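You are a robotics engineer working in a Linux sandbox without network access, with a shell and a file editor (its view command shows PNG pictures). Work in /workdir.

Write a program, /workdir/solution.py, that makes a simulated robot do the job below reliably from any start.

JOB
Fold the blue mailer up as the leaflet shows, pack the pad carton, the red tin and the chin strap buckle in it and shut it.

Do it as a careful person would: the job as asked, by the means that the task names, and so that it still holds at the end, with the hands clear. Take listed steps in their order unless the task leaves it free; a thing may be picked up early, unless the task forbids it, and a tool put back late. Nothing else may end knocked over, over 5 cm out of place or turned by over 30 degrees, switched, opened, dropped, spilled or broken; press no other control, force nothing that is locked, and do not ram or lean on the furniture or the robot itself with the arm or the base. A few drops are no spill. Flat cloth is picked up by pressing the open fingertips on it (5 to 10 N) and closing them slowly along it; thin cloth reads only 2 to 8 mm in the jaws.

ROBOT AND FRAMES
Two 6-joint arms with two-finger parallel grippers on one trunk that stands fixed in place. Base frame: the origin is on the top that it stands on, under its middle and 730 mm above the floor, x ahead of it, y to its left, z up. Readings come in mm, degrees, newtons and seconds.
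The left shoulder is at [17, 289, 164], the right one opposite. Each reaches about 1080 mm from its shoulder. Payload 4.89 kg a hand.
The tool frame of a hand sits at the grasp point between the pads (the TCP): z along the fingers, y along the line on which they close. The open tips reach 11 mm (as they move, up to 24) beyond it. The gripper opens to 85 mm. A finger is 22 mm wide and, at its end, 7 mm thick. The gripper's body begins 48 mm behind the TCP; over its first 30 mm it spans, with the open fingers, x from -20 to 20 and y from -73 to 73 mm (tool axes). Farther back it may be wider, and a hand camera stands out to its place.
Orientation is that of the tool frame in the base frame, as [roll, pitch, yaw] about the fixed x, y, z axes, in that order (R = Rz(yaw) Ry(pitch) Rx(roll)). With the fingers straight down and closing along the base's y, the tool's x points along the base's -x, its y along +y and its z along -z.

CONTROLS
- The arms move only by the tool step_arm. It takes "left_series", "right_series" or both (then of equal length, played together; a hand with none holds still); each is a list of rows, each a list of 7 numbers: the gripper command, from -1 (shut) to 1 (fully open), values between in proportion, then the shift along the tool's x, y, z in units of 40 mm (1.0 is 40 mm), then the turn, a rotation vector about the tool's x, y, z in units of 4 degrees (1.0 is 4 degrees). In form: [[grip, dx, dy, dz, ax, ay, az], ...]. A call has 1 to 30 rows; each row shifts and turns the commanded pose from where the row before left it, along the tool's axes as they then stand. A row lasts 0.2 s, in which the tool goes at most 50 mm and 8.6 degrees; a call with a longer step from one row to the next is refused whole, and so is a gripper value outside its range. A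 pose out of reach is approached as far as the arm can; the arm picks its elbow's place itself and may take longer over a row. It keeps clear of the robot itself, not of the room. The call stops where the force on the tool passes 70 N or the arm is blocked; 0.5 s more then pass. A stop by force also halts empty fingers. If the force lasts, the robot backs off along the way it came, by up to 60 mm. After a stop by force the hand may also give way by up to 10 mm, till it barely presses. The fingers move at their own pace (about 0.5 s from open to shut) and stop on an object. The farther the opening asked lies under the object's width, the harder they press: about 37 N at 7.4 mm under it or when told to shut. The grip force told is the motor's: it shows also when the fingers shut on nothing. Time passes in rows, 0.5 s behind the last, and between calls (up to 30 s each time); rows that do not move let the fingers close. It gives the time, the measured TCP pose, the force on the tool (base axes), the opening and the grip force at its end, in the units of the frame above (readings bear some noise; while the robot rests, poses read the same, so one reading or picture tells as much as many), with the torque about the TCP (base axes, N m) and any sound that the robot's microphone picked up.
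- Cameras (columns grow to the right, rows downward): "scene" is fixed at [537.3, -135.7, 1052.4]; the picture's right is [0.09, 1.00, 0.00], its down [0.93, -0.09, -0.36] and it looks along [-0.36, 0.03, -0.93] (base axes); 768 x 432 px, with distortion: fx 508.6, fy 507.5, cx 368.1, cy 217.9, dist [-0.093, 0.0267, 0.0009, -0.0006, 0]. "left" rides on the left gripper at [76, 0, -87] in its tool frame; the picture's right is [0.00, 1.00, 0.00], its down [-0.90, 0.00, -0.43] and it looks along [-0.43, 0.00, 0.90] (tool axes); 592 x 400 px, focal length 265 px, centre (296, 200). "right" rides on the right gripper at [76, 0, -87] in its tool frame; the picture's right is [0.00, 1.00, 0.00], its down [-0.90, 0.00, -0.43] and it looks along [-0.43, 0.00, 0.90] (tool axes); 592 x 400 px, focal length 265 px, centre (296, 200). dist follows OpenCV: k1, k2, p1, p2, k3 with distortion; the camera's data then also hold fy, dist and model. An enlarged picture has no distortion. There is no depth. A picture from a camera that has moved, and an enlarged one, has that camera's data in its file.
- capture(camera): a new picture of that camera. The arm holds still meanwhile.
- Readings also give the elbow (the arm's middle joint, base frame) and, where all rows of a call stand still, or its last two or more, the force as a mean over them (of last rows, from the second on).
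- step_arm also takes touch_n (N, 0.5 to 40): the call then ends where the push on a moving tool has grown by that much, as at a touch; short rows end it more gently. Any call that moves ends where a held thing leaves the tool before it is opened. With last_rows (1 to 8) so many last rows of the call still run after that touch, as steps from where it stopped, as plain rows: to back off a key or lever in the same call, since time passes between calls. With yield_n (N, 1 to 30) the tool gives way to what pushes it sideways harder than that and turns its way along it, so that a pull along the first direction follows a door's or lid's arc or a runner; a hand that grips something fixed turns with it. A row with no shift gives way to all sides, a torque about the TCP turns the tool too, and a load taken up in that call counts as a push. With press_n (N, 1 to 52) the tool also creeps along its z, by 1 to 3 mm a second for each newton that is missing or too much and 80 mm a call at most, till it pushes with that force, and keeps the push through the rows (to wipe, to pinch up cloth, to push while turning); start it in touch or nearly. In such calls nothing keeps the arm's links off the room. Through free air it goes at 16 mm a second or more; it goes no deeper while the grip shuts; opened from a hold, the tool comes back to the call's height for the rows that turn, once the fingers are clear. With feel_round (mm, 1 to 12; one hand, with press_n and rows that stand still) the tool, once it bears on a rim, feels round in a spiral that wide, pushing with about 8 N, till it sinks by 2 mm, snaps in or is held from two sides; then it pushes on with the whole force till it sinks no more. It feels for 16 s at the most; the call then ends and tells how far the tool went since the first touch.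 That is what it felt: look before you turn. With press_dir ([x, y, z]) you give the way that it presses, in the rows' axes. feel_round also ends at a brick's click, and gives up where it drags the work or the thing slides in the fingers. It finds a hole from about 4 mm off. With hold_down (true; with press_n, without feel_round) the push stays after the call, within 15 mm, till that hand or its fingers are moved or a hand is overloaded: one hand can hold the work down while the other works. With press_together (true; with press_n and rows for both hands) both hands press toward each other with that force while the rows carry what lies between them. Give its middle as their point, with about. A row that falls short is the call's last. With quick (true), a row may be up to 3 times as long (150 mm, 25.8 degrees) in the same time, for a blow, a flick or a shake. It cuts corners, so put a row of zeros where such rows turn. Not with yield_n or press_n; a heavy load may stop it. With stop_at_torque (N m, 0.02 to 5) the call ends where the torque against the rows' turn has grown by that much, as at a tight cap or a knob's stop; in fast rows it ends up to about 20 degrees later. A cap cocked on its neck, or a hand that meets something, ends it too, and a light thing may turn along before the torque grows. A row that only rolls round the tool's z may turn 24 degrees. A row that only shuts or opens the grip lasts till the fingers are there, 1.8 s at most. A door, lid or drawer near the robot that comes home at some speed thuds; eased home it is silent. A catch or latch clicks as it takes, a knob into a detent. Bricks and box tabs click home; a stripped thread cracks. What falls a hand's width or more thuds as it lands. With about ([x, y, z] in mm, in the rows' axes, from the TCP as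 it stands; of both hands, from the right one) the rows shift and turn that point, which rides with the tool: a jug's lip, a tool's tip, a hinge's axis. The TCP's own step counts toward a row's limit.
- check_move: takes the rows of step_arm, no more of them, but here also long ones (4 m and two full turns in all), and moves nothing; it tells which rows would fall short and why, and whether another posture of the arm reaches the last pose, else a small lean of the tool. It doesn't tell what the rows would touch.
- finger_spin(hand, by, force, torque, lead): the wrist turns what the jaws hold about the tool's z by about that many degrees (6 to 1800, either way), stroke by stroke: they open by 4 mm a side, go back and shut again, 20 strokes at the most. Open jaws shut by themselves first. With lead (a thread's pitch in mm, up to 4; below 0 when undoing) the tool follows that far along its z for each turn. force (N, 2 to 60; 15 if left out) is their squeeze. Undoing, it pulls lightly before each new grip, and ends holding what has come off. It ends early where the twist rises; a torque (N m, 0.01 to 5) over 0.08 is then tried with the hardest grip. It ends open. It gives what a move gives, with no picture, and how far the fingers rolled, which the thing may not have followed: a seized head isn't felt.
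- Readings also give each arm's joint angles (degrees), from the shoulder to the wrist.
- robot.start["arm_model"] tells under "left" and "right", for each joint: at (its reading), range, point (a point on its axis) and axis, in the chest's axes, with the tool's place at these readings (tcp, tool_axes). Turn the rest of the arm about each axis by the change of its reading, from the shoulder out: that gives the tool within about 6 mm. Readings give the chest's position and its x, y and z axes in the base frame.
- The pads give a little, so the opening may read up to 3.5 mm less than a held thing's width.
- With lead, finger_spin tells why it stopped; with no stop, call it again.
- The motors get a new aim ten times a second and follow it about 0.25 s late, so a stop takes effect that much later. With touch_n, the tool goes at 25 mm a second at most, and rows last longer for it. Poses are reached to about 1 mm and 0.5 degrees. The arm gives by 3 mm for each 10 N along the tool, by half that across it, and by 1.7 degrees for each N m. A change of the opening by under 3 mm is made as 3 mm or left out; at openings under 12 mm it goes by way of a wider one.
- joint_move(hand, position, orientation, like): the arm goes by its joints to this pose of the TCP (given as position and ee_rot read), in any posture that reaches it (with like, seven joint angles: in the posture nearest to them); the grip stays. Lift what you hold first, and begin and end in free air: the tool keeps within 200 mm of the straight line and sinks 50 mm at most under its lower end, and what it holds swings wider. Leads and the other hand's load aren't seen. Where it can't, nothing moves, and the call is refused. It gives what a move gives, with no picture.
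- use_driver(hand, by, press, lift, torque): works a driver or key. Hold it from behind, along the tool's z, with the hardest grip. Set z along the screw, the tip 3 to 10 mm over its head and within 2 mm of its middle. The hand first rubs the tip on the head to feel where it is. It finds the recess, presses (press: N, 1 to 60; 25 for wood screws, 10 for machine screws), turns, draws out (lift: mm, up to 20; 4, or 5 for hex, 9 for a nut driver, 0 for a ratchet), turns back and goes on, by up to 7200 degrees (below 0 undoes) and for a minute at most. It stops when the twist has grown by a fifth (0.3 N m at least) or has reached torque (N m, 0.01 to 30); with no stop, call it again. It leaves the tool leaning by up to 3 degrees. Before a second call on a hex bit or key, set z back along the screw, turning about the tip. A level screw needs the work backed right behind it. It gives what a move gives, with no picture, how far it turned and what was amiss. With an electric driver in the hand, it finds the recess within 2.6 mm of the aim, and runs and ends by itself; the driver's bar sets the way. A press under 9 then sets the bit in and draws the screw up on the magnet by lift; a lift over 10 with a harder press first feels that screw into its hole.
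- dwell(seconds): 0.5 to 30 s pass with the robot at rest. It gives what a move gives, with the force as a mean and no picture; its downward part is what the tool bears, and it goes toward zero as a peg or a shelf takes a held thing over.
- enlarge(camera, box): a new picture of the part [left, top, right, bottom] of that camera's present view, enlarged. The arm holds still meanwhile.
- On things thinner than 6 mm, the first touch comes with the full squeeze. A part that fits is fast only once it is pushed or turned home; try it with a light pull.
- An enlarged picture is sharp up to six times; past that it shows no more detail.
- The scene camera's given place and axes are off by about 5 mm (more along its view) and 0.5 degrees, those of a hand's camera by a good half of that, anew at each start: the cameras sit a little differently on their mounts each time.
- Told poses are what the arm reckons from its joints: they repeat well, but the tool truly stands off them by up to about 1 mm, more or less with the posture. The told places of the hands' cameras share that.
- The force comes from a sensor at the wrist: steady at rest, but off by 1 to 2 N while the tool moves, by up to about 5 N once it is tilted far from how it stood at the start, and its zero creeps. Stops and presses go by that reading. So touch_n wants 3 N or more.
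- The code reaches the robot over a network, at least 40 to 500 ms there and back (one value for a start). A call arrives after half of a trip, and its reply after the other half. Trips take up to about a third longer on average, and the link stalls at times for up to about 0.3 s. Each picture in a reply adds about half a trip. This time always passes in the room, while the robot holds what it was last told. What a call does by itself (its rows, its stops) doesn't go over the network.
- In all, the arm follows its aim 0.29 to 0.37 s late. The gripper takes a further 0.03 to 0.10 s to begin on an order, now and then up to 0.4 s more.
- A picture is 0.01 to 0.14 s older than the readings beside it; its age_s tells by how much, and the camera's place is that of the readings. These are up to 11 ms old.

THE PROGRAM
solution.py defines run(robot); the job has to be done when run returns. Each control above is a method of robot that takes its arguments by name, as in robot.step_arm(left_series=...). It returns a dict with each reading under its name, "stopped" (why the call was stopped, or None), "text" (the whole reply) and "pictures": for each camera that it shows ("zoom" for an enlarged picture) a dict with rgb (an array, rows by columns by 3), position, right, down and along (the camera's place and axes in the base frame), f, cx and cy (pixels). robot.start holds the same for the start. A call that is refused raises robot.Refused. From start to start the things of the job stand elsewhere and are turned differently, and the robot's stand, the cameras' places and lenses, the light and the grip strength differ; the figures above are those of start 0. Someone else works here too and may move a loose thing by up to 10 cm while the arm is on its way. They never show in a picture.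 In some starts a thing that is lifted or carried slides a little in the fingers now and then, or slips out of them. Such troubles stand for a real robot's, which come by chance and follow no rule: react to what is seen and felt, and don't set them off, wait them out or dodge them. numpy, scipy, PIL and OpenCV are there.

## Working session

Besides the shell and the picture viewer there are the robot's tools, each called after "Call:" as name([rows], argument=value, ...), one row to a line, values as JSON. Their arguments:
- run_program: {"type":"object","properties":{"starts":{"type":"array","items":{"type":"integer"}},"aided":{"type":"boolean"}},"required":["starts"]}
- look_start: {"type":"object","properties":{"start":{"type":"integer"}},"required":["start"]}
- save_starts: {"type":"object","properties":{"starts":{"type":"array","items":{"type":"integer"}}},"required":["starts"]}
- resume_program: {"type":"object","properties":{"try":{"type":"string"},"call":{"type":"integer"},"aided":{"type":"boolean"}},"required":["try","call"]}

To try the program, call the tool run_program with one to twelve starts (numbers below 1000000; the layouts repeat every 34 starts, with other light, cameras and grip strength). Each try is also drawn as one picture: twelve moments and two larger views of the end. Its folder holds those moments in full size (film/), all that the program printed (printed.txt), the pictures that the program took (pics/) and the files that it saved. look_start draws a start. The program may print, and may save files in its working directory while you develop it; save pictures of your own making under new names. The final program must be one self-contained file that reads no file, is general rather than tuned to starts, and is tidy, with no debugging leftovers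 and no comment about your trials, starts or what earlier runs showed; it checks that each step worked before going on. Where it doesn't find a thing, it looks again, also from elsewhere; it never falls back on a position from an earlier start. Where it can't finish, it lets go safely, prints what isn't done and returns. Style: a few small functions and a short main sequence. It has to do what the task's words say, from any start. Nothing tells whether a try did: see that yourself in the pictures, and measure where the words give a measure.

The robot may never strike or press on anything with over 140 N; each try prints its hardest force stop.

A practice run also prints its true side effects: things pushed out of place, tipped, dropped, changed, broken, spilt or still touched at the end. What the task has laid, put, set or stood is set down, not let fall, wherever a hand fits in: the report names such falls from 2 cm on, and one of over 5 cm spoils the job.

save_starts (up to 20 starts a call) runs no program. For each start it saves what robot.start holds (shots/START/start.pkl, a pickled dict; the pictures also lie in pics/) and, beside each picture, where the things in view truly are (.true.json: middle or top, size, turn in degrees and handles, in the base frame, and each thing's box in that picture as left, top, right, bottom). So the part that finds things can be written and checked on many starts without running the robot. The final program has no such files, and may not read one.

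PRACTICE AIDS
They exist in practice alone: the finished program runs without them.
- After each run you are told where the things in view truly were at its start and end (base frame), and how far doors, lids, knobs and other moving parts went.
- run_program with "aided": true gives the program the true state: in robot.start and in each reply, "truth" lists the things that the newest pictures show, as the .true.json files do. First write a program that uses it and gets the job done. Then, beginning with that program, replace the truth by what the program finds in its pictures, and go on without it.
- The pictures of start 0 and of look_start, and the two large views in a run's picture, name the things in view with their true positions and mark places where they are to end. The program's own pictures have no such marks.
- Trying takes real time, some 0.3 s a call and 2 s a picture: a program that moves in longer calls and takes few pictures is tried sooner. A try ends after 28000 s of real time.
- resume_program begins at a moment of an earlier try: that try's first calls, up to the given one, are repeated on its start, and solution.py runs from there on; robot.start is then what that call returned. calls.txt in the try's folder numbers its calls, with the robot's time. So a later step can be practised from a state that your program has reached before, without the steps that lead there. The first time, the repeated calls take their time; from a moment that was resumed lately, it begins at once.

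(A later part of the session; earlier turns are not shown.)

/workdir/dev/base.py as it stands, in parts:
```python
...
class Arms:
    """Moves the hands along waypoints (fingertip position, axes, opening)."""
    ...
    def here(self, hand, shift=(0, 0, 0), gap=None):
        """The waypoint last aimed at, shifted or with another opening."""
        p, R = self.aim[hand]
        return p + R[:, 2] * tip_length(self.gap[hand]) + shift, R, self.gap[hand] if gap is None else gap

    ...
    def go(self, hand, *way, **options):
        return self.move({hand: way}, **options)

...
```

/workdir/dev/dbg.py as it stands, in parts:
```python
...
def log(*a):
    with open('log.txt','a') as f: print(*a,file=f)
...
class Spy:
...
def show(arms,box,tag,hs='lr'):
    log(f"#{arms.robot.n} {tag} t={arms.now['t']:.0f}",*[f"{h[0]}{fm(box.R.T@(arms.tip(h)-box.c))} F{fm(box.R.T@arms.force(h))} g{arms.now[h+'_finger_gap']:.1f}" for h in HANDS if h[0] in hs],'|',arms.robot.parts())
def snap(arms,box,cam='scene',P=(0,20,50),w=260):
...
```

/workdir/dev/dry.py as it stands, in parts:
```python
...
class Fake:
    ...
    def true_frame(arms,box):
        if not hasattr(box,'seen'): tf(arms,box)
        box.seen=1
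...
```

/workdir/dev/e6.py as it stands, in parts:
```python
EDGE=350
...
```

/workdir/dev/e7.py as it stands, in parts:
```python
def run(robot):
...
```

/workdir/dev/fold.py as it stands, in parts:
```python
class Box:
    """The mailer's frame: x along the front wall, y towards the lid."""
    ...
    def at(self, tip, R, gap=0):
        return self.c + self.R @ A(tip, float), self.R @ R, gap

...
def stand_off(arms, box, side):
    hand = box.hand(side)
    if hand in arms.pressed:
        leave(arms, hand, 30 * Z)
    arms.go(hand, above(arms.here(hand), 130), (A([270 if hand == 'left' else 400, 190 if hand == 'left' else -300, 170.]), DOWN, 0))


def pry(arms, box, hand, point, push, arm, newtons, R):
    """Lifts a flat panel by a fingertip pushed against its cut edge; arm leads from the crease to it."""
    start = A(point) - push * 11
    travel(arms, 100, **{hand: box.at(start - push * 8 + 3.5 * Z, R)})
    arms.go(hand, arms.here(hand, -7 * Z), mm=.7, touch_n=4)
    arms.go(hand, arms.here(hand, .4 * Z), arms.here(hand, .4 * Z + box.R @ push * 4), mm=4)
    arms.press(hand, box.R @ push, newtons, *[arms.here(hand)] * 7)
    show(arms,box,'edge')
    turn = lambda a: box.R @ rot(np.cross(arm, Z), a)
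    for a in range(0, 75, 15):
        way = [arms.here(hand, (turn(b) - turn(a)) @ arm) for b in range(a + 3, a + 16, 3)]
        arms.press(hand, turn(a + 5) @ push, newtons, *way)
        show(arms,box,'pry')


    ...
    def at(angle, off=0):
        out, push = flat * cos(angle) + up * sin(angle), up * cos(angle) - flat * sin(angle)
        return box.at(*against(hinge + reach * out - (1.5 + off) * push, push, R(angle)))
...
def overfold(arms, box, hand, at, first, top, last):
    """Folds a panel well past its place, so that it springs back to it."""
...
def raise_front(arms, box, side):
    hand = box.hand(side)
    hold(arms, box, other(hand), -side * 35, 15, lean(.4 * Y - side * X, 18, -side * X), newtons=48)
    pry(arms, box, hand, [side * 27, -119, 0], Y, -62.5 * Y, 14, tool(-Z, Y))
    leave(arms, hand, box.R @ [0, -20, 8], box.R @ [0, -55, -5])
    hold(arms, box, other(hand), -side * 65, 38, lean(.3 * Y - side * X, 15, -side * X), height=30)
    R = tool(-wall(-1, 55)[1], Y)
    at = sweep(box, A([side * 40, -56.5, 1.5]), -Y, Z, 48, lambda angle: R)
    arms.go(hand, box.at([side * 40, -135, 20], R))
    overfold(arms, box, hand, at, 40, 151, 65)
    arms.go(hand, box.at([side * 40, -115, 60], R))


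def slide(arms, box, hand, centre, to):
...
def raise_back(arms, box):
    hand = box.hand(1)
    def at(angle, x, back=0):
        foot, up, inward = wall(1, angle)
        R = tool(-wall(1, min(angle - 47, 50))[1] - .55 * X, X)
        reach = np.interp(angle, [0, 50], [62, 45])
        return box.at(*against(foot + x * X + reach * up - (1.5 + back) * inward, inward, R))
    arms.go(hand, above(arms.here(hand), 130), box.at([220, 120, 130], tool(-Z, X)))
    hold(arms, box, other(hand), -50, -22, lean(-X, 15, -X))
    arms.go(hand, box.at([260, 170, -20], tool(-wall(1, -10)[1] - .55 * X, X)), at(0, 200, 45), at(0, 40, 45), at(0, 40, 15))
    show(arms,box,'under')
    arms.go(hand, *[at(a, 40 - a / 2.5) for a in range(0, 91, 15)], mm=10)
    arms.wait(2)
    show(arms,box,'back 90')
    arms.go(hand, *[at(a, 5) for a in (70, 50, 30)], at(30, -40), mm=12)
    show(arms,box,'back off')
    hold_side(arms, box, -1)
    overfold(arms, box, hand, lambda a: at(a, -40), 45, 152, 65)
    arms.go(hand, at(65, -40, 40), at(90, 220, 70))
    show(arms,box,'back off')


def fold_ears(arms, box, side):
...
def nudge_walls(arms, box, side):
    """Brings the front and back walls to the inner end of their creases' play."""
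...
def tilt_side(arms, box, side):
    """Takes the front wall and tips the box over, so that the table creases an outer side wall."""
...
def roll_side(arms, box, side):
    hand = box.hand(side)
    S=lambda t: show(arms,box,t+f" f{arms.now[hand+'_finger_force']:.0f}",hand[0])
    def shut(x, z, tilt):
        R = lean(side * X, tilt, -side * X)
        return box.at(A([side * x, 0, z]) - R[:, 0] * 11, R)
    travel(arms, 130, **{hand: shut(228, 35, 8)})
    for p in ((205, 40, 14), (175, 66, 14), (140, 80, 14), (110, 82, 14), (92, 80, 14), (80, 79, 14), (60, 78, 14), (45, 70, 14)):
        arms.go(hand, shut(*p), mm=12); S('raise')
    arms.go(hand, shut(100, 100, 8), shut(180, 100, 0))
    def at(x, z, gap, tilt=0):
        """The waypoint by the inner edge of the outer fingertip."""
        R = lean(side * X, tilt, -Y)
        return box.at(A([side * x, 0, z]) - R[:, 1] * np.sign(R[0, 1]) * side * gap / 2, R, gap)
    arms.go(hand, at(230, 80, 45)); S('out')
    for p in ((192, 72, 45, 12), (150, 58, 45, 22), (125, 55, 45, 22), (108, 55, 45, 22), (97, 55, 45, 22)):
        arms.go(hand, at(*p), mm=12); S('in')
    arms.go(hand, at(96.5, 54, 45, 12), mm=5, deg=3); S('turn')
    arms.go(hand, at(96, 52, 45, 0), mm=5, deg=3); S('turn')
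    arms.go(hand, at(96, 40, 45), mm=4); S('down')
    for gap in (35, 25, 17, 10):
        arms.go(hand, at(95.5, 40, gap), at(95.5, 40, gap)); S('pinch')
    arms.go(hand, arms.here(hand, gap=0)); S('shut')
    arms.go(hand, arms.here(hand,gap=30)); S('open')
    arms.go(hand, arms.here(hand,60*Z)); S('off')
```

```bash
cd /workdir && cat dev/dbg.py dev/e6.py dev/e7.py dev/b.sh dev/p.sh dev/tile.py; ls; ls dev tmp
```

```text
# ---------------- development helpers
import time
np.set_printoptions(suppress=True,precision=1,linewidth=200)
def log(*a):
    with open('log.txt','a') as f: print(*a,file=f)
def fm(v): return '['+' '.join(f'{x:.1f}' for x in v)+']'
def short(n):
    n=n[12:]
    for a,b in(('left ','l'),('right ','r'),('front ear','FE'),('back ear','BE'),('outer wall','O'),('wall top','T'),('inner wall','I'),('lid wing','W'),('front wall','F'),('back wall','B')): n=n.replace(a,b)
    return n
class Spy:
    def __init__(s,robot):
        s.r=robot; s.start=robot.start; s.Refused=robot.Refused; s.T={}; s.n=0; s.note(robot.start); s.t0=time.time()
    def note(s,r):
        s.last=r.get('truth') or []
        for t in s.last: s.T[t['name']]=t
    def __getattr__(s,k):
        def f(**kw):
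            r=getattr(s.r,k)(**kw); s.n+=1; s.note(r)
            if r.get('stopped') and 'as was asked' not in r['stopped']: log('  STOP',s.n,r['stopped'][:140])
            for l in r['text'].split('\n'):
                if k!='check_move' and l.split(':')[0].strip() not in r and not l.startswith('stopped') and k not in('capture','enlarge') or 'sound' in l or 'out of reach' in l: log('  NOTE',s.n,l[:200])
            return r
        return f
    def parts(s):
        o=[];m=''
        for t in s.last:
            if t['name']=='blue mailer': m=f"M{fm(t['centre'])} {t['yaw']} tilt {t['tilt']}"
            elif t['name'].startswith('blue') and 'now' in t and abs(t['now'])>.6: o.append(f"{short(t['name'])}={t['now']:.0f}")
        return m+' '+' '.join(sorted(o))
def show(arms,box,tag,hs='lr'):
    log(f"#{arms.robot.n} {tag} t={arms.now['t']:.0f}",*[f"{h[0]}{fm(box.R.T@(arms.tip(h)-box.c))} F{fm(box.R.T@arms.force(h))} g{arms.now[h+'_finger_gap']:.1f}" for h in HANDS if h[0] in hs],'|',arms.robot.parts())
def snap(arms,box,cam='scene',P=(0,20,50),w=260):
    rb=arms.robot
    if cam=='scene':
        if not hasattr(box,'cam'): box.cam=rb.start.get('pictures',{}).get('scene') or rb.capture(camera='scene')['pictures']['scene']
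        p=box.cam; d=box.c+box.R@A(P,float)-p['position']; z=d@p['along']
        u,v=p['cx']+p['f']*(d@p['right'])/z,p['cy']+p['f']*(d@p['down'])/z
        hh=w*432/768; l=int(max(0,min(768-w,u-w/2))); t=int(max(0,min(432-hh,v-hh/2)))
        rb.enlarge(camera='scene',box=[l,t,int(l+w),int(t+hh)])
    else: rb.capture(camera=cam)
    log(f'#{rb.n} snap',rb.parts())
def true_frame(arms,box):
    rb=arms.robot
    if not any(t['name']=='blue mailer' for t in rb.last): rb.capture(camera='scene')
    m=rb.T['blue mailer']; box.c=A([*m['centre'][:2],0.]); yaw=m['yaw']
    if abs((yaw-box.yaw+180)%360-180)>90: yaw+=180
    box.place(box.c,yaw)
EDGE=350
def run(robot):
    robot=Spy(robot); arms=Arms(robot); box=Box((0,0),90); true_frame(arms,box)
    raise_front(arms,box,-1)
    stand_off(arms,box,1); true_frame(arms,box)
    slide(arms,box,'right',(EDGE-80,-60),-72); true_frame(arms,box)
    raise_back(arms,box); true_frame(arms,box)
    fold_ears(arms,box,1)
    stand_off(arms,box,-1); true_frame(arms,box)
    fold_ears(arms,box,-1)
    stand_off(arms,box,-1); snap(arms,box); true_frame(arms,box)
    roll_side(arms,box,-1)
    snap(arms,box,'left');snap(arms,box,'right')
    log('real',time.time()-robot.t0)
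def run(robot):
    robot=Spy(robot); arms=Arms(robot); box=Box((270,-62),-72)
    arms.pressed={'right'}
    stand_off(arms,box,-1)
    tilt_side(arms,box,-1)
    nudge_walls(arms,box,-1)
    roll_side(arms,box,-1)
    snap(arms,box); snap(arms,box,'left')
#!/bin/bash
cd /workdir/dev; cat base.py fold.py dbg.py $1.py > /workdir/solution.py; python3 -m py_compile /workdir/solution.py
#!/bin/bash
d=$(ls -dt /workdir/runs/*/ | head -1); cat $(find $d -name log.txt) | sed -E 's/ (l|r)[ITOW]=-?1\b//g; s/ tilt 0//; s/ g0\.0//g; s/\.0( |\])/\1/g' | cut -c1-${1:-220}; basename $d; date
import cv2,glob,numpy as np,sys,os
# tile.py run [first last cols width]
run=sys.argv[1]
if run=='last': run=sorted(glob.glob('/workdir/runs/*'),key=os.path.getmtime)[-1]
elif not run.startswith('/'): run=sorted(glob.glob(f'/workdir/runs/{run}*'))[0]
f=[x for x in sorted(glob.glob(run+'/pics/*.png')) if not os.path.basename(x).startswith('000')]
a=int(sys.argv[2]) if len(sys.argv)>2 else 0; b=int(sys.argv[3]) if len(sys.argv)>3 else 99
cols=int(sys.argv[4]) if len(sys.argv)>4 else 3; w=int(sys.argv[5]) if len(sys.argv)>5 else 600
n=len(f); f=f[a:b]; h=int(w*.62); ims=[]
for x in f:
    im=cv2.imread(x); s=min(w/im.shape[1],h/im.shape[0]); im=cv2.resize(im,None,fx=s,fy=s,interpolation=cv2.INTER_AREA if s<1 else cv2.INTER_CUBIC)
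    o=np.zeros((h,w,3),np.uint8); o[:im.shape[0],:im.shape[1]]=im[:h,:w]; cv2.putText(o,os.path.basename(x)[:-4],(3,16),0,.55,(0,0,255),2); ims.append(o)
while len(ims)%cols: ims.append(np.zeros((h,w,3),np.uint8))
cv2.imwrite('/workdir/tmp/a.png',np.vstack([np.hstack(ims[i:i+cols]) for i in range(0,len(ims),cols)])); print(run,n)
__pycache__
dev
pics
runs
shots
solution.py
start0
tmp
dev:
b.sh
base.py
dbg.py
dry.py
e5.py
e6.py
e7.py
fold.py
kin.py
old
p.sh
tile.py

tmp:
a.png
b.png
edge.py
geo.py
gl.py
k.py
log.txt
m0.png
m1.png
m2.png
mont.py
rect.py
```

Call:
resume_program(try="022_start0", call=84, aided=true)

```text
start 0: the program ran to its end; ended at 293 s after 48 calls; force stops 0; side effects: spares box front is still touched; picture: runs/033_start0/film.png
truly, at the start (base frame, mm): blue mailer middle [175.0, -87.0, 2.0], turned 60.0 degrees; pad carton middle [214.0, -429.0, 9.0], turned 128.0 degrees; blue mailer inside top [171.0, -85.0, 3.0], turned 60.0 degrees; red tin middle [255.0, 253.0, 9.0], turned 139.0 degrees; chin strap buckle middle [161.0, 295.0, 8.0], turned -29.0 degrees; vice screw bar middle [380.0, 428.0, 216.0], turned to -0.0 degrees (shut 0.0, open 200.0); blue mailer right inner wall middle [272.0, 81.0, 2.0], turned to 0.0 degrees (shut 90.0, open 0.0); blue mailer right front ear middle [307.0, -31.0, 2.0], turned to -0.0 degrees (shut 90.0, open 0.0); blue mailer right wall top middle [255.0, 51.0, 2.0], turned to 0.0 degrees (shut 90.0, open 0.0); vice jaw middle [380.0, 502.0, 240.0], slid to -0.0 (shut 0.0, open 80.0); blue mailer right outer wall middle [237.0, 21.0, 2.0], turned to -0.0 degrees (shut 90.0, open 0.0)
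truly, at the end (base frame, mm): blue mailer middle [273.0, -62.0, 2.0], turned -72.0 degrees; pad carton middle [214.0, -429.0, 9.0], turned 128.0 degrees; blue mailer inside top [277.0, -61.0, 3.0], turned -72.0 degrees; red tin middle [255.0, 253.0, 9.0], turned 139.0 degrees; chin strap buckle middle [161.0, 295.0, 8.0], turned -29.0 degrees; blue mailer front wall middle [217.0, -80.0, 33.0], turned to 85.1 degrees (shut 90.0, open 0.0); blue mailer left inner wall middle [240.0, 39.0, 72.0], turned to 63.1 degrees (shut 90.0, open 0.0); blue mailer right front ear middle [269.0, -161.0, 34.0], turned to 84.1 degrees (shut 90.0, open 0.0); blue mailer left lid wing middle [311.0, 61.0, 119.0], turned to 1.1 degrees (shut 90.0, open 0.0); blue mailer left wall top middle [231.0, 65.0, 54.0], turned to 38.1 degrees (shut 90.0, open 0.0); blue mailer left front ear middle [213.0, 13.0, 34.0], turned to 90.0 degrees (shut 90.0, open 0.0); blue mailer left back ear middle [279.0, 38.0, 35.0], turned to 82.0 degrees (shut 90.0, open 0.0); blue mailer left outer wall middle [238.0, 46.0, 26.0], turned to 50.3 degrees (shut 90.0, open 0.0); blue mailer right back ear middle [337.0, -139.0, 35.0], turned to 82.2 degrees (shut 90.0, open 0.0); blue mailer right outer wall middle [312.0, -181.0, 2.0], turned to 0.2 degrees (shut 90.0, open 0.0); blue mailer lid middle [344.0, -39.0, 118.0], turned to 0.5 degrees (shut 90.0, open 0.0)
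truly, parts that move: vice screw bar turns from 0 (shut) to 200 (open) degrees: -0 at the start, -0 to -0 on the way, -0 at the end; blue mailer right inner wall turns from 90 (shut) to 0 (open) degrees: 0 at the start, 0 to 0 on the way, -0 at the end; blue mailer right front ear turns from 90 (shut) to 0 (open) degrees: -0 at the start, -0 to 84.2 on the way, 84.1 at the end; blue mailer right wall top turns from 90 (shut) to 0 (open) degrees: 0 at the start, 0 to 0 on the way, -0 at the end; vice jaw slides from 0 (shut) to 80 (open) mm: -0 at the start, -0 to -0 on the way, -0 at the end; blue mailer right outer wall turns from 90 (shut) to 0 (open) degrees: -0 at the start, -0 to 0.2 on the way, 0.2 at the end; blue mailer right back ear turns from 90 (shut) to 0 (open) degrees: 82.3 at the start, 82.2 to 82.3 on the way, 82.2 at the end; blue mailer front wall turns from 90 (shut) to 0 (open) degrees: 75.6 at the start, 75.6 to 85.9 on the way, 85.1 at the end
```

```bash
cd /workdir && dev/p.sh 260
```

```text
#6 gripped t=226 l[-239 77.9 170.2] F[0 -1.2 -0.2] r[27 -59 34.8] F[0.3 2.4 -1.4] g2.7 | M[270 -63 2] -72 B=73 F=86 lBE=82 lFE=84 rBE=82 rFE=84
#7 tilt t=227 l[-239 77.9 170.2] F[-0.1 -1.6 -0.1] r[28.4 -58.3 77.5] F[-0.3 0.6 -0.5] g2.7 | M[275 -76 38] -72 tilt 19 B=73 F=86 lBE=82 lFE=84 rBE=82 rFE=84
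#8 tilt t=229 l[-239.1 77.9 170.2] F[0 -1.5 -0.6] r[17.7 -58.3 108.6] F[0.8 -0.9 0.1] g2.7 | M[276 -79 66] -72 tilt 40 B=73 F=86 lBE=82 lFE=84 rBE=82 rFE=84
#9 tilt t=231 l[-239.2 78 170.2] F[-0 -1.4 -0.5] r[-4.5 -58.9 127.8] F[0.3 -1.4 0.1] g2.7 | M[274 -74 89] -72 tilt 62 B=73 F=86 lBE=81 lFE=84 lO=58 rBE=82 rFE=84
#12 snap M[274 -74 89] -72 tilt 62 B=73 F=86 lBE=81 lFE=84 lO=58 lT=3 rBE=82 rFE=84
#13 level t=240 l[-239 77.9 170.3] F[-0.7 -1.4 -0.4] r[27.8 -58.1 35] F[-1.1 1.2 -1.4] g2.7 | M[271 -63 2] -72 B=72 F=86 lBE=81 lFE=84 lO=29 rBE=82 rFE=84
#14 held t=241 l[-239.1 77.9 170.3] F[-0.2 -1.5 -0.3] r[27.6 -57.6 34.6] F[1.5 -2.3 22.3] g2.7 | M[271 -63 2] -72 B=72 F=86 lBE=81 lFE=84 lO=29 rBE=82 rFE=84
#17 nudge t=248 l[-127.9 72.4 128.6] F[-1.1 1.3 0.3] r[27.4 -57.2 34.5] F[0.5 -3.1 24.4] g2.7 | M[271 -63 2] -72 B=89 F=86 lBE=81 lFE=84 lid=1 rBE=82 rFE=84
#18 nudged t=249 l[-128.1 95.3 185.1] F[-1.4 -0.3 -0.8] r[27.4 -57.2 34.4] F[0.5 -3.1 24.1] g2.7 | M[271 -63 2] -72 B=82 F=86 lBE=81 lFE=84 lid=1 rBE=82 rFE=84
#21 raise f28 t=258 l[-214.7 0.5 37.9] F[-1.7 0.2 -0.9] | M[272 -62 2] -72 B=82 F=86 lBE=81 lFE=84 lO=29 rBE=82 rFE=84
#22 raise f26 t=260 l[-184.8 0.1 63.2] F[-1 -1.1 -0.4] | M[272 -62 2] -72 B=82 F=86 lBE=81 lFE=84 lI=2 lO=45 lT=3 rBE=82 rFE=84
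#23 raise f27 t=261 l[-150.7 0.6 78] F[-2.7 -2.3 0.6] | M[272 -62 2] -72 B=81 F=86 lBE=82 lFE=84 lI=7 lO=58 lT=7 rBE=82 rFE=84
#24 raise f28 t=263 l[-120.2 0.8 85.5] F[-5.9 1.3 13.7] | M[272 -62 2] -72 B=80 F=85 lBE=92 lFE=96 lI=-14 lO=91 lT=-12 rBE=82 rFE=84
#25 raise f27 t=264 l[-104.8 0.6 89] F[-16 -1.1 31.3] | M[272 -63 2] -72 B=79 F=85 lBE=111 lFE=157 lI=-20 lO=94 lT=2 lid=1 rBE=82 rFE=84
#26 raise f27 t=265 l[-96.9 1.2 83.9] F[-26.1 1.1 22.4] | M[272 -64 2] -72 B=79 F=86 lBE=113 lFE=162 lI=-94 lO=94 lT=77 lid=1 rBE=82 rFE=84
#27 raise f27 t=266 l[-70.7 0.5 76] F[-2.5 -0.6 0.8] | M[273 -64 2] -72 B=79 F=86 lBE=96 lFE=103 lO=91 lT=64 lid=1 rBE=82 rFE=84
#28 raise f27 t=267 l[-55.2 0.8 68.9] F[-1.8 -1.1 2.3] | M[273 -64 2] -72 B=80 F=85 lBE=96 lFE=97 lI=29 lO=91 lT=66 lid=1 rBE=82 rFE=84
#30 out f0 t=272 l[-207.5 0.7 79.1] F[-1.3 -0 0.1] g45.3 | M[273 -64 2] -72 B=80 F=86 lBE=82 lFE=91 lI=6 lO=49 lT=38 rBE=82 rFE=84
#31 in f0 t=274 l[-170 0.4 76.2] F[-0.9 -0.8 -0.2] g45.3 | M[273 -64 2] -72 B=80 F=86 lBE=82 lFE=91 lI=6 lO=49 lT=38 rBE=82 rFE=84
#32 in f0 t=275 l[-129 0.6 66.6] F[-1 0.3 1.2] g45.3 | M[273 -64 2] -72 B=79 F=85 lBE=84 lFE=91 lI=14 lO=68 lT=49 rBE=82 rFE=84
#33 in f1 t=277 l[-103.4 0.3 63.8] F[-2.2 -0 -0.2] g45.3 | M[273 -64 2] -72 B=78 F=85 lBE=88 lFE=91 lI=19 lO=86 lT=56 lid=1 rBE=82 rFE=84
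#34 in f0 t=278 l[-86.8 0.4 64.1] F[-1.8 -0.5 0.5] g45.3 | M[273 -64 2] -72 B=79 F=85 lBE=94 lFE=92 lI=22 lO=90 lT=56 lid=1 rBE=82 rFE=84
#35 in f0 t=279 l[-75.8 0.1 63.6] F[-2.1 -1.1 0.2] g45.3 | M[273 -64 2] -72 B=79 F=85 lBE=93 lFE=91 lI=26 lO=90 lT=57 lid=1 rBE=82 rFE=84
#36 turn f0 t=280 l[-74 0.3 59.4] F[-2.2 -1.2 0.9] g45.3 | M[273 -63 2] -72 B=79 F=85 lBE=90 lFE=91 lI=35 lO=88 lT=63 lid=1 rBE=82 rFE=84
#37 turn f0 t=282 l[-73 0.4 52.8] F[-1.1 -0.7 1.7] g45.6 | M[273 -63 2] -72 B=79 F=85 lBE=89 lFE=91 lI=45 lO=87 lT=69 lid=1 rBE=82 rFE=84
#38 down f0 t=283 l[-72.7 0.8 40.8] F[-1 -0.2 2.6] g45.6 | M[273 -63 2] -72 B=79 F=85 lBE=89 lFE=91 lI=60 lO=87 lT=68 lid=1 rBE=82 rFE=84
#39 pinch f2 t=284 l[-77.1 0.7 39.9] F[-1 -1.7 -0.6] g33.9 | M[273 -63 2] -72 B=79 F=85 lBE=90 lFE=91 lI=73 lO=88 lT=65 lid=1 rBE=82 rFE=84
  STOP 40 stopped in row 2 (left hand): the held thing left the tool; the commanded pose is now the measured one
#41 pinch f2 t=286 l[-82.1 0.3 40.5] F[2.5 -0.1 -0.2] g24.3 | M[273 -63 2] -72 B=79 F=85 lBE=89 lFE=91 lI=87 lO=88 lT=63 lid=1 rBE=82 rFE=84
#42 pinch f6 t=288 l[-85.9 -0.2 40.4] F[4 0.7 -0.6] g15.9 | M[273 -63 2] -72 B=80 F=86 lBE=89 lFE=90 lI=104 lO=89 lT=61 lid=1 rBE=82 rFE=84
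#43 pinch f14 t=289 l[-87.3 -0 40] F[9.1 -2.2 -0.3] g13.2 | M[273 -62 2] -72 B=80 F=85 lBE=90 lFE=90 lI=112 lO=90 lT=59 lid=1 rBE=82 rFE=84
#44 shut f35 t=290 l[-88.8 -0.2 40.3] F[5.6 -0.5 -0.4] g9.3 | M[273 -62 2] -72 B=80 F=85 lBE=90 lFE=90 lI=120 lO=90 lT=59 lid=1 rBE=82 rFE=84
#45 open f1 t=291 l[-90 0.3 40.1] F[1.5 -0.7 0.7] g30 | M[273 -62 2] -72 B=81 F=85 lBE=89 lFE=90 lI=103 lO=89 lT=54 lid=1 rBE=82 rFE=84
#46 off f0 t=293 l[-90.6 -0.5 99.5] F[-0.8 -0.8 -1.1] g30 | M[273 -62 2] -72 B=81 F=85 lBE=82 lFE=90 lI=63 lO=50 lT=38 rBE=82 rFE=84
#47 snap M[273 -62 2] -72 B=81 F=85 lBE=82 lFE=90 lI=63 lO=50 lT=38 rBE=82 rFE=84
#48 snap M[273 -62 2] -72 F=85 lBE=82 lFE=90 lI=63 lO=50 lT=38 rBE=82 rFE=84
033_start0
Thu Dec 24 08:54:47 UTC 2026
```

```bash
cd /workdir && sed -n '82,106p' runs/033_start0/calls.txt | cut -c1-150; python3 - <<'E'
import re
s=open('dev/fold.py').read()
s=s.replace("""((205, 40, 14), (175, 66, 14), (140, 80, 14), (110, 82, 14), (92, 80, 14), (80, 79, 14), (60, 78, 14), (45, 70, 14))""",
"""((203, 45, 14), (182, 77, 14), (155, 98, 14), (123, 111, 14), (96, 112, 14), (97, 82, 14), (88, 81, 14), (78, 79, 14), (62, 75, 14), (55, 68, 14))""")
open('dev/fold.py','w').write(s)
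open('dev/e7.py','w').write('''def run(robot):
    robot=Spy(robot); arms=Arms(robot); box=Box((271,-63),-72)
    arms.pressed={'right'}; arms.gap={'left':0,'right':0}
    roll_side(arms,box,-1)
    snap(arms,box); snap(arms,box,'left')
''')
E
dev/b.sh e7
```

```text
82 212.9 s dwell
83 215.9 s step_arm
84 217.1 s step_arm
85 218.9 s step_arm
86 220.0 s step_arm
87 221.8 s step_arm
88 223.1 s step_arm
89 224.4 s step_arm
90 225.6 s step_arm
91 227.2 s step_arm
92 228.7 s step_arm
93 230.6 s step_arm
94 235.3 s dwell
95 235.4 s capture
96 235.6 s enlarge
97 239.5 s step_arm
98 241.2 s step_arm
99 244.5 s step_arm
100 245.9 s step_arm
101 248.1 s step_arm
102 249.4 s step_arm
103 255.8 s step_arm
104 257.1 s step_arm
105 258.3 s step_arm
106 259.8 s step_arm
```

Call:
resume_program(try="033_start0", call=102, aided=true)

```text
start 0: the program ran to its end; ended at 296 s after 33 calls; force stops 0; side effects: spares box front is still touched; picture: runs/034_start0/film.png
truly, at the start (base frame, mm): blue mailer middle [175.0, -87.0, 2.0], turned 60.0 degrees; pad carton middle [214.0, -429.0, 9.0], turned 128.0 degrees; blue mailer inside top [171.0, -85.0, 3.0], turned 60.0 degrees; red tin middle [255.0, 253.0, 9.0], turned 139.0 degrees; chin strap buckle middle [161.0, 295.0, 8.0], turned -29.0 degrees; vice screw bar middle [380.0, 428.0, 216.0], turned to -0.0 degrees (shut 0.0, open 200.0); blue mailer right inner wall middle [272.0, 81.0, 2.0], turned to 0.0 degrees (shut 90.0, open 0.0); blue mailer right front ear middle [307.0, -31.0, 2.0], turned to -0.0 degrees (shut 90.0, open 0.0); blue mailer right wall top middle [255.0, 51.0, 2.0], turned to 0.0 degrees (shut 90.0, open 0.0); vice jaw middle [380.0, 502.0, 240.0], slid to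 -0.0 (shut 0.0, open 80.0); blue mailer right outer wall middle [237.0, 21.0, 2.0], turned to -0.0 degrees (shut 90.0, open 0.0)
truly, at the end (base frame, mm): blue mailer middle [273.0, -62.0, 2.0], turned -72.0 degrees; pad carton middle [214.0, -429.0, 9.0], turned 128.0 degrees; blue mailer inside top [276.0, -61.0, 3.0], turned -72.0 degrees; red tin middle [255.0, 253.0, 9.0], turned 139.0 degrees; chin strap buckle middle [161.0, 295.0, 8.0], turned -29.0 degrees; blue mailer front wall middle [216.0, -81.0, 33.0], turned to 85.3 degrees (shut 90.0, open 0.0); blue mailer left inner wall middle [240.0, 37.0, 72.0], turned to 61.1 degrees (shut 90.0, open 0.0); blue mailer right front ear middle [269.0, -161.0, 34.0], turned to 84.1 degrees (shut 90.0, open 0.0); blue mailer left lid wing middle [309.0, 60.0, 119.0], turned to 1.1 degrees (shut 90.0, open 0.0); blue mailer left wall top middle [231.0, 64.0, 55.0], turned to 40.0 degrees (shut 90.0, open 0.0); blue mailer left front ear middle [211.0, 15.0, 34.0], turned to 84.2 degrees (shut 90.0, open 0.0); blue mailer left back ear middle [278.0, 38.0, 35.0], turned to 82.0 degrees (shut 90.0, open 0.0); blue mailer left outer wall middle [237.0, 45.0, 26.0], turned to 51.6 degrees (shut 90.0, open 0.0); blue mailer right back ear middle [336.0, -140.0, 35.0], turned to 82.2 degrees (shut 90.0, open 0.0); blue mailer lid middle [342.0, -40.0, 118.0], turned to 0.6 degrees (shut 90.0, open 0.0); blue mailer right outer wall middle [311.0, -181.0, 2.0], turned to 0.1 degrees (shut 90.0, open 0.0)
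truly, parts that move: vice screw bar turns from 0 (shut) to 200 (open) degrees: -0 at the start, -0 to -0 on the way, -0 at the end; blue mailer right inner wall turns from 90 (shut) to 0 (open) degrees: 0 at the start, 0 to 0 on the way, -0 at the end; blue mailer right front ear turns from 90 (shut) to 0 (open) degrees: -0 at the start, -0 to 84.2 on the way, 84.1 at the end; blue mailer right wall top turns from 90 (shut) to 0 (open) degrees: 0 at the start, 0 to 0 on the way, -0 at the end; vice jaw slides from 0 (shut) to 80 (open) mm: -0 at the start, -0 to -0 on the way, -0 at the end; blue mailer right outer wall turns from 90 (shut) to 0 (open) degrees: -0 at the start, -0 to 0.1 on the way, 0.1 at the end; blue mailer right back ear turns from 90 (shut) to 0 (open) degrees: 82.3 at the start, 82.2 to 82.3 on the way, 82.2 at the end; blue mailer front wall turns from 90 (shut) to 0 (open) degrees: 75.6 at the start, 75.6 to 85.9 on the way, 85.3 at the end
```

```bash
cd /workdir && dev/p.sh 260 | sed 's/ rBE=82 rFE=84//'
```

```text
#3 raise f28 t=258 l[-213.5 0.2 42] F[-1.4 -0.9 -0.6] | M[272 -62 2] -72 B=82 F=86 lBE=81 lFE=84 lO=29
#4 raise f26 t=260 l[-192.4 0.3 74.7] F[-2.2 -0.7 -0.6] | M[272 -62 2] -72 B=82 F=86 lBE=81 lFE=84 lI=2 lO=44 lT=2
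#5 raise f27 t=261 l[-165.6 0 95.4] F[-1.7 -1.3 -0.9] | M[272 -62 2] -72 B=81 F=86 lBE=81 lFE=84 lI=4 lO=56 lT=5
#6 raise f28 t=263 l[-133.7 -0.7 108.4] F[-2 -0.6 -0.5] | M[272 -62 2] -72 B=80 F=86 lBE=85 lFE=87 lI=5 lO=71 lT=6
#7 raise f27 t=264 l[-106.7 -0.5 109.3] F[-1.5 -0.9 -0.4] | M[272 -62 2] -72 B=80 F=86 lBE=88 lFE=89 lI=5 lO=85 lT=6
#8 raise f27 t=266 l[-107.7 -0.1 80.5] F[-1.4 -1.3 0.2] | M[272 -62 2] -72 B=80 F=86 lBE=89 lFE=89 lI=3 lO=87 lT=4
#9 raise f27 t=266 l[-99.2 -0.3 78.8] F[-5.3 -1.8 0.7] | M[272 -62 2] -72 B=80 F=85 lBE=93 lFE=97 lI=7 lO=91 lT=12
#10 raise f27 t=267 l[-89.4 0 77.1] F[-6.2 -0.1 0.6] | M[272 -63 2] -72 F=85 lBE=98 lFE=111 lI=10 lO=92 lT=35 lid=1
#11 raise f27 t=268 l[-72.3 0.3 73.6] F[-3.3 -0.5 1.6] | M[272 -63 2] -72 B=80 F=85 lBE=96 lFE=105 lI=10 lO=91 lT=61 lid=1
#12 raise f27 t=269 l[-66.9 0.7 70.4] F[-7.6 -1 10.9] | M[272 -63 2] -72 B=80 F=85 lBE=98 lFE=110 lI=14 lO=92 lT=71 lid=1
#14 out f0 t=274 l[-207.1 -0.3 79.4] F[-0.5 -1.1 0.5] g45.3 | M[272 -63 2] -72 B=80 F=86 lBE=82 lFE=84 lO=49 lT=34
#15 in f0 t=276 l[-170.2 0.3 76] F[-1.5 -1 -0.3] g45.3 | M[272 -63 2] -72 B=80 F=86 lBE=82 lFE=84 lO=51 lT=34
#16 in f0 t=277 l[-129 0.1 66.4] F[-2.1 -2.2 -0.1] g45.3 | M[272 -63 2] -72 B=79 F=85 lBE=86 lFE=87 lI=2 lO=75 lT=40
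#17 in f0 t=279 l[-104.2 0.1 63.7] F[-3.1 0.7 1.3] g45.6 | M[272 -63 2] -72 B=79 F=85 lBE=93 lFE=91 lI=3 lO=90 lT=51
#18 in f0 t=280 l[-87.4 -0.5 63.7] F[-3 -1.2 0.5] g46.8 | M[272 -63 2] -72 B=79 F=85 lBE=94 lFE=94 lI=6 lO=91 lT=58
#19 in f0 t=281 l[-76.1 0.4 64.7] F[-3 0.1 0.2] g47.1 | M[272 -63 2] -72 B=79 F=85 lBE=95 lFE=93 lI=8 lO=91 lT=62
#20 turn f0 t=282 l[-74.6 0.1 60.7] F[-2.8 0.6 3.6] g47.7 | M[272 -63 2] -72 B=79 F=85 lBE=96 lFE=90 lI=13 lO=90 lT=69 lid=1
#21 turn f4 t=284 l[-74 0.3 55.1] F[-4.8 0.2 7.5] g47.7 | M[272 -63 2] -72 B=80 F=85 lBE=97 lFE=92 lI=22 lO=90 lT=74 lid=1
#22 down f5 t=286 l[-74 0.2 43.2] F[-3.5 -1.3 7.6] g48.9 | M[272 -63 2] -72 B=80 F=85 lBE=97 lFE=97 lI=49 lO=91 lT=73 lid=1
#23 pinch f5 t=287 l[-78.1 0.3 42.2] F[-3 -0.6 5.6] g38.4 | M[272 -63 2] -72 B=80 F=85 lBE=95 lFE=97 lI=77 lO=91 lT=70
#24 pinch f2 t=288 l[-82.5 0.2 41.3] F[-1.5 -0.4 0.8] g24.3 | M[273 -63 2] -72 B=81 F=85 lBE=93 lFE=91 lI=87 lO=90 lT=64
  STOP 25 stopped in row 2 (left hand): the held thing left the tool; the commanded pose is now the measured one
#26 pinch f4 t=291 l[-86.8 0.3 40.5] F[-2.8 0.3 2.3] g16.8 | M[273 -63 2] -72 B=81 F=85 lBE=90 lFE=89 lI=98 lO=89 lT=65
#27 pinch f6 t=292 l[-89.8 0.1 40.2] F[1.5 -0.5 -0.9] g10.5 | M[273 -62 2] -72 B=81 F=85 lBE=90 lFE=90 lI=111 lO=90 lT=66
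#28 shut f30 t=293 l[-90.1 0.1 40.2] F[-0.8 -0.6 -0.8] g9.3 | M[273 -62 2] -72 B=82 F=85 lBE=90 lFE=90 lI=114 lO=90 lT=66
#29 open f0 t=294 l[-89.7 0.1 40.6] F[-0.3 -0.2 0.6] g30.3 | M[273 -62 2] -72 B=82 F=85 lBE=89 lFE=89 lI=95 lO=88 lT=59
#30 off f0 t=295 l[-91.2 -0.3 100.6] F[-1.2 -0.2 -0.7] g30 | M[273 -62 2] -72 F=85 lBE=82 lFE=84 lI=61 lO=52 lT=40
#32 snap M[273 -62 2] -72 F=85 lBE=82 lFE=84 lI=61 lO=52 lT=40
#33 snap M[273 -62 2] -72 F=85 lBE=82 lFE=84 lI=61 lO=52 lT=40
034_start0
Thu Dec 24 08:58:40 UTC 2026
```

```bash
cd /workdir && cat $(find runs/022_start0 -name log.txt) | sed -E 's/ (l|r)[ITOW]=-?1\b//g; s/ tilt 0//; s/ g0\.0//g; s/\.0( |\])/\1/g' | cut -c1-230
```

```text
#7 edge t=16 l[35.2 14.2 4.8] F[1.4 10.8 46.9] r[-26.7 -130.5 0.1] F[-1.7 -14.4 -0.1] | M[175 -87 2] 60 
#12 pry 75 t=22 l[35.1 14.2 4.8] F[1 10.3 46.8] r[-26.9 -81.3 62.4] F[-3.1 -5.4 8.7] | M[175 -87 2] 60 F=78
#20 top t=41 l[64.7 37 4.5] F[0.3 7.7 35.4] r[-39.7 -18.3 29.9] F[0.2 -5.8 4.3] | M[174 -87 2] 59 F=144 lFE=-21 rFE=-21
#21 back t=43 l[64.7 37 4.5] F[0.1 7.8 35.5] r[-40.2 -88.1 39] F[0.4 -0.3 -1.8] | M[174 -87 2] 59 F=84 lFE=-8 rFE=-8
#28 gripped t=58 l[286.3 61.5 170.2] F[-0.1 1 -0.2] r[-30 -59.3 31.3] F[0 -1 0.2] g2.7 | M[174 -87 2] 59 F=85 lFE=-8 rFE=-8
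#30 turned t=66 l[-238.2 76.1 170.1] F[-0.8 -0.9 -0.3] r[-29.8 -60 31.2] F[-0.1 0.1 -0.8] g2.7 | M[269 -61 2] -72 F=85 lFE=-8 rFE=-8
#36 under t=87 l[-49.7 -22.3 4.7] F[-6.9 -4 36.2] r[40.2 117.9 -24.2] F[-4.8 2.4 -6.2] | M[269 -61 2] -72 F=80 lFE=-8
#38 back 90 t=94 l[-49.5 -22.3 4.7] F[-6.7 -3.3 36.2] r[4.9 67 46.7] F[-0.1 4.1 -4.8] | M[269 -61 2] -72 B=87 F=80 lFE=-8
#39 back off t=97 l[-49.4 -22.2 4.7] F[-6.8 -3.2 36.7] r[-39.9 106.2 18.6] F[-2.4 1 -5.2] | M[269 -61 2] -72 B=41 F=80 lFE=-8
#45 top t=114 l[-189 0.9 4] F[-5.8 -8.7 43.3] r[-39.6 23.9 33.4] F[0.5 7.9 3.8] | M[268 -62 2] -72 B=143 F=80 lBE=-15 lFE=-8 rBE=-15
#46 back t=117 l[-189 1 4] F[-5.1 -8.9 43.1] r[-39.3 84.1 37.7] F[-2 1.1 -3.4] | M[268 -62 2] -72 B=81 lBE=-1 lFE=-8 rBE=-1
#47 back off t=120 l[-189 1 4] F[-6.7 -6.9 44.2] r[220.4 135.9 46.6] F[-1 2 -3.5] | M[268 -62 2] -72 lBE=-1 lFE=-8 rBE=-1
#56 top t=142 l[-47.5 -7.3 4.6] F[-6.8 -2.8 35.4] r[63.3 -30.6 40.1] F[1.3 0.4 -0.2] | M[269 -62 2] -72 B=81 F=76 lBE=-1 lFE=-8 rBE=-1 rFE=144
#57 back t=144 l[-47.3 -7.2 4.6] F[-6 -3.1 35.1] r[116.3 -28.9 40.3] F[-0.9 0.6 -0.9] | M[269 -62 2] -72 B=81 F=76 lBE=-1 lFE=-8 rBE=-1 rFE=84
#58 ear off t=145 l[-47.3 -7.2 4.6] F[-6.2 -2.6 34.8] r[126.4 -29.6 99.3] F[-0.2 1.3 -1.5] | M[269 -62 2] -72 B=81 F=76 lBE=-1 lFE=-8 rBE=-1 rFE=84
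#63 top t=162 l[-47.1 -7.3 4.6] F[-5.4 -2.3 34.6] r[62.6 28.7 40.2] F[0 0.4 -1.3] | M[269 -63 2] -72 B=75 F=76 lBE=-1 lFE=-8 rBE=141 rFE=84
#64 back t=165 l[-47.1 -7.3 4.6] F[-5.1 -2.4 34.7] r[111.3 26.1 40.3] F[-1.4 0.8 -1.1] | M[269 -63 2] -72 B=74 F=76 lBE=-1 lFE=-8 rBE=82 rFE=84
#65 ear off t=166 l[-47.1 -7.3 4.6] F[-5.5 -1.9 35] r[125.6 13.6 96.9] F[-0.5 0.6 -1.3] | M[269 -63 2] -72 B=74 F=76 lBE=-1 lFE=-8 rBE=82 rFE=84
#75 top t=193 l[-63 -30.3 40.2] F[-2.1 0.5 0.5] r[48.6 -7.6 5.1] F[-0.3 -5.9 33.5] | M[269 -62 2] -72 B=74 F=76 lBE=-1 lFE=144 rBE=82 rFE=84
#76 back t=195 l[-116.4 -28.7 40.5] F[-0.1 -0.4 -0.5] r[48.6 -7.5 5.1] F[-0.1 -6.3 33.2] | M[270 -62 2] -72 B=74 F=76 lBE=-1 lFE=84 rBE=82 rFE=84
#77 ear off t=196 l[-127.1 -28.9 99.5] F[-1.1 -0.4 -1.2] r[48.6 -7.5 5.1] F[0.5 -5.5 33.4] | M[270 -62 2] -72 B=74 F=76 lBE=-1 lFE=84 rBE=82 rFE=84
#82 top t=213 l[-63.7 29.5 40] F[-2 -0.4 -0.5] r[48.6 -6.8 4.8] F[-0.2 -4.4 32.9] | M[270 -62 2] -72 B=76 F=76 lBE=141 lFE=84 rBE=82 rFE=84
#83 back t=216 l[-112.4 27.5 40.6] F[-1.4 -0.3 -0.2] r[48.6 -6.7 4.8] F[0.6 -5.8 36.3] | M[270 -62 2] -72 B=74 F=76 lBE=82 lFE=84 rBE=82 rFE=84
#84 ear off t=217 l[-127.3 14.5 96.8] F[-1.6 -0.8 -1.1] r[48.6 -6.6 4.8] F[0.8 -5.9 36] | M[270 -62 2] -72 B=74 F=76 lBE=82 lFE=84 rBE=82 rFE=84
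#86 snap M[270 -62 2] -72 B=74 F=76 lFE=84 rBE=82 rFE=84
#90 edge t=228 l[-234.7 0.6 -0.4] F[-8 -0.9 2.5] r[49.3 -7.7 4.8] F[1.1 -4.5 35.6] | M[270 -62 2] -72 B=74 F=76 rBE=82 rFE=84
#96 pry 90 t=236 l[-91 0.9 112.4] F[-1.3 -0.3 -0.7] r[49.3 -7.6 5] F[0.8 -4.1 35.7] | M[270 -62 2] -72 B=74 F=76 lBE=82 lFE=84 rBE=82 rFE=84
```

```bash
cd /workdir && python3 - <<'E'
s=open('dev/fold.py').read()
s=s.replace("overfold(arms, box, hand, at, 40, 151, 65)","overfold(arms, box, hand, at, 40, 155, 65)")
s=s.replace("lambda a: at(a, -40), 45, 152, 65)","lambda a: at(a, -40), 45, 160, 65)")
s=s.replace("""    arms.go(hand, at(96, 40, 45), mm=4); S('down')
    for gap in (35, 25, 17, 10):
        arms.go(hand, at(95.5, 40, gap), at(95.5, 40, gap)); S('pinch')
    arms.go(hand, arms.here(hand, gap=0)); S('shut')
""","""    arms.go(hand, at(96, 40, 45), mm=4); S('down')
    arms.go(hand, at(96, 28, 45), mm=4); S('down')
    for gap in (35, 25, 17, 13, 9.5):
        arms.go(hand, at(95.5, 28, gap), at(95.5, 28, gap)); S('pinch')
    arms.go(hand, arms.here(hand, gap=0)); S('shut')
""")
s=s.replace("        show(arms,box,'pry')\n","    show(arms,box,'pry')\n")
open('dev/fold.py','w').write(s)
open('dev/e6.py','w').write('''EDGE=350
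def run(robot):
    robot=Spy(robot); arms=Arms(robot); box=Box((0,0),90); true_frame(arms,box)
    raise_front(arms,box,-1)
    stand_off(arms,box,1); true_frame(arms,box)
    slide(arms,box,'right',(EDGE-80,-60),-72); true_frame(arms,box)
    raise_back(arms,box); true_frame(arms,box)
    fold_ears(arms,box,1)
    stand_off(arms,box,-1); true_frame(arms,box)
    fold_ears(arms,box,-1)
    stand_off(arms,box,-1); true_frame(arms,box)
    tilt_side(arms,box,-1)
    nudge_walls(arms,box,-1); true_frame(arms,box)
    roll_side(arms,box,-1)
    snap(arms,box,'left');snap(arms,box,'right')
    log('real',time.time()-robot.t0)
''')
E
dev/b.sh e6
```

```text
(no output)
```

Call:
run_program(starts=[0], aided=true)

```text
start 0: the program ran to its end; ended at 304 s after 136 calls; force stops 0; side effects: spares box front is still touched; picture: runs/035_start0/film.png
truly, at the start (base frame, mm): blue mailer middle [175.0, -87.0, 2.0], turned 60.0 degrees; pad carton middle [214.0, -429.0, 9.0], turned 128.0 degrees; blue mailer inside top [171.0, -85.0, 3.0], turned 60.0 degrees; red tin middle [255.0, 253.0, 9.0], turned 139.0 degrees; chin strap buckle middle [161.0, 295.0, 8.0], turned -29.0 degrees; vice screw bar middle [380.0, 428.0, 216.0], turned to -0.0 degrees (shut 0.0, open 200.0); blue mailer right inner wall middle [272.0, 81.0, 2.0], turned to 0.0 degrees (shut 90.0, open 0.0); blue mailer right front ear middle [307.0, -31.0, 2.0], turned to -0.0 degrees (shut 90.0, open 0.0); blue mailer right wall top middle [255.0, 51.0, 2.0], turned to 0.0 degrees (shut 90.0, open 0.0); vice jaw middle [380.0, 502.0, 240.0], slid to -0.0 (shut 0.0, open 80.0); blue mailer right outer wall middle [237.0, 21.0, 2.0], turned to -0.0 degrees (shut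 90.0, open 0.0)
truly, at the end (base frame, mm): blue mailer middle [272.0, -64.0, 2.0], turned -72.0 degrees; pad carton middle [214.0, -429.0, 9.0], turned 128.0 degrees; blue mailer inside top [276.0, -62.0, 3.0], turned -72.0 degrees; red tin middle [255.0, 253.0, 9.0], turned 139.0 degrees; chin strap buckle middle [161.0, 295.0, 8.0], turned -29.0 degrees; blue mailer front wall middle [216.0, -82.0, 33.0], turned to 85.7 degrees (shut 90.0, open 0.0); blue mailer left wall top middle [243.0, 22.0, 65.0], turned to 77.1 degrees (shut 90.0, open 0.0); blue mailer right front ear middle [268.0, -162.0, 34.0], turned to 84.1 degrees (shut 90.0, open 0.0); blue mailer left lid wing middle [301.0, 57.0, 120.0], turned to 0.6 degrees (shut 90.0, open 0.0); blue mailer left inner wall middle [245.0, 19.0, 35.0], turned to 102.1 degrees (shut 90.0, open 0.0); blue mailer left outer wall middle [242.0, 25.0, 33.0], turned to 89.7 degrees (shut 90.0, open 0.0); blue mailer left front ear middle [211.0, 11.0, 34.0], turned to 89.5 degrees (shut 90.0, open 0.0); blue mailer left back ear middle [276.0, 33.0, 34.0], turned to 89.5 degrees (shut 90.0, open 0.0); blue mailer right back ear middle [333.0, -141.0, 34.0], turned to 82.9 degrees (shut 90.0, open 0.0); blue mailer lid middle [334.0, -43.0, 119.0], turned to -0.1 degrees (shut 90.0, open 0.0); blue mailer right outer wall middle [311.0, -182.0, 2.0], turned to 0.1 degrees (shut 90.0, open 0.0)
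truly, parts that move: vice screw bar turns from 0 (shut) to 200 (open) degrees: -0 at the start, -0 to -0 on the way, -0 at the end; blue mailer right inner wall turns from 90 (shut) to 0 (open) degrees: 0 at the start, 0 to 0 on the way, -0 at the end; blue mailer right front ear turns from 90 (shut) to 0 (open) degrees: -0 at the start, -27 to 144.8 on the way, 84.1 at the end; blue mailer right wall top turns from 90 (shut) to 0 (open) degrees: 0 at the start, 0 to 0 on the way, 0 at the end; vice jaw slides from 0 (shut) to 80 (open) mm: -0 at the start, -0 to -0 on the way, -0 at the end; blue mailer right outer wall turns from 90 (shut) to 0 (open) degrees: -0 at the start, -0 to 0.2 on the way, 0.1 at the end; blue mailer back wall turns from 90 (shut) to 0 (open) degrees: -0 at the start, -0.1 to 149.1 on the way, 85.5 at the end; blue mailer right back ear turns from 90 (shut) to 0 (open) degrees: 0 at the start, -30.4 to 142.5 on the way, 82.9 at the end
```

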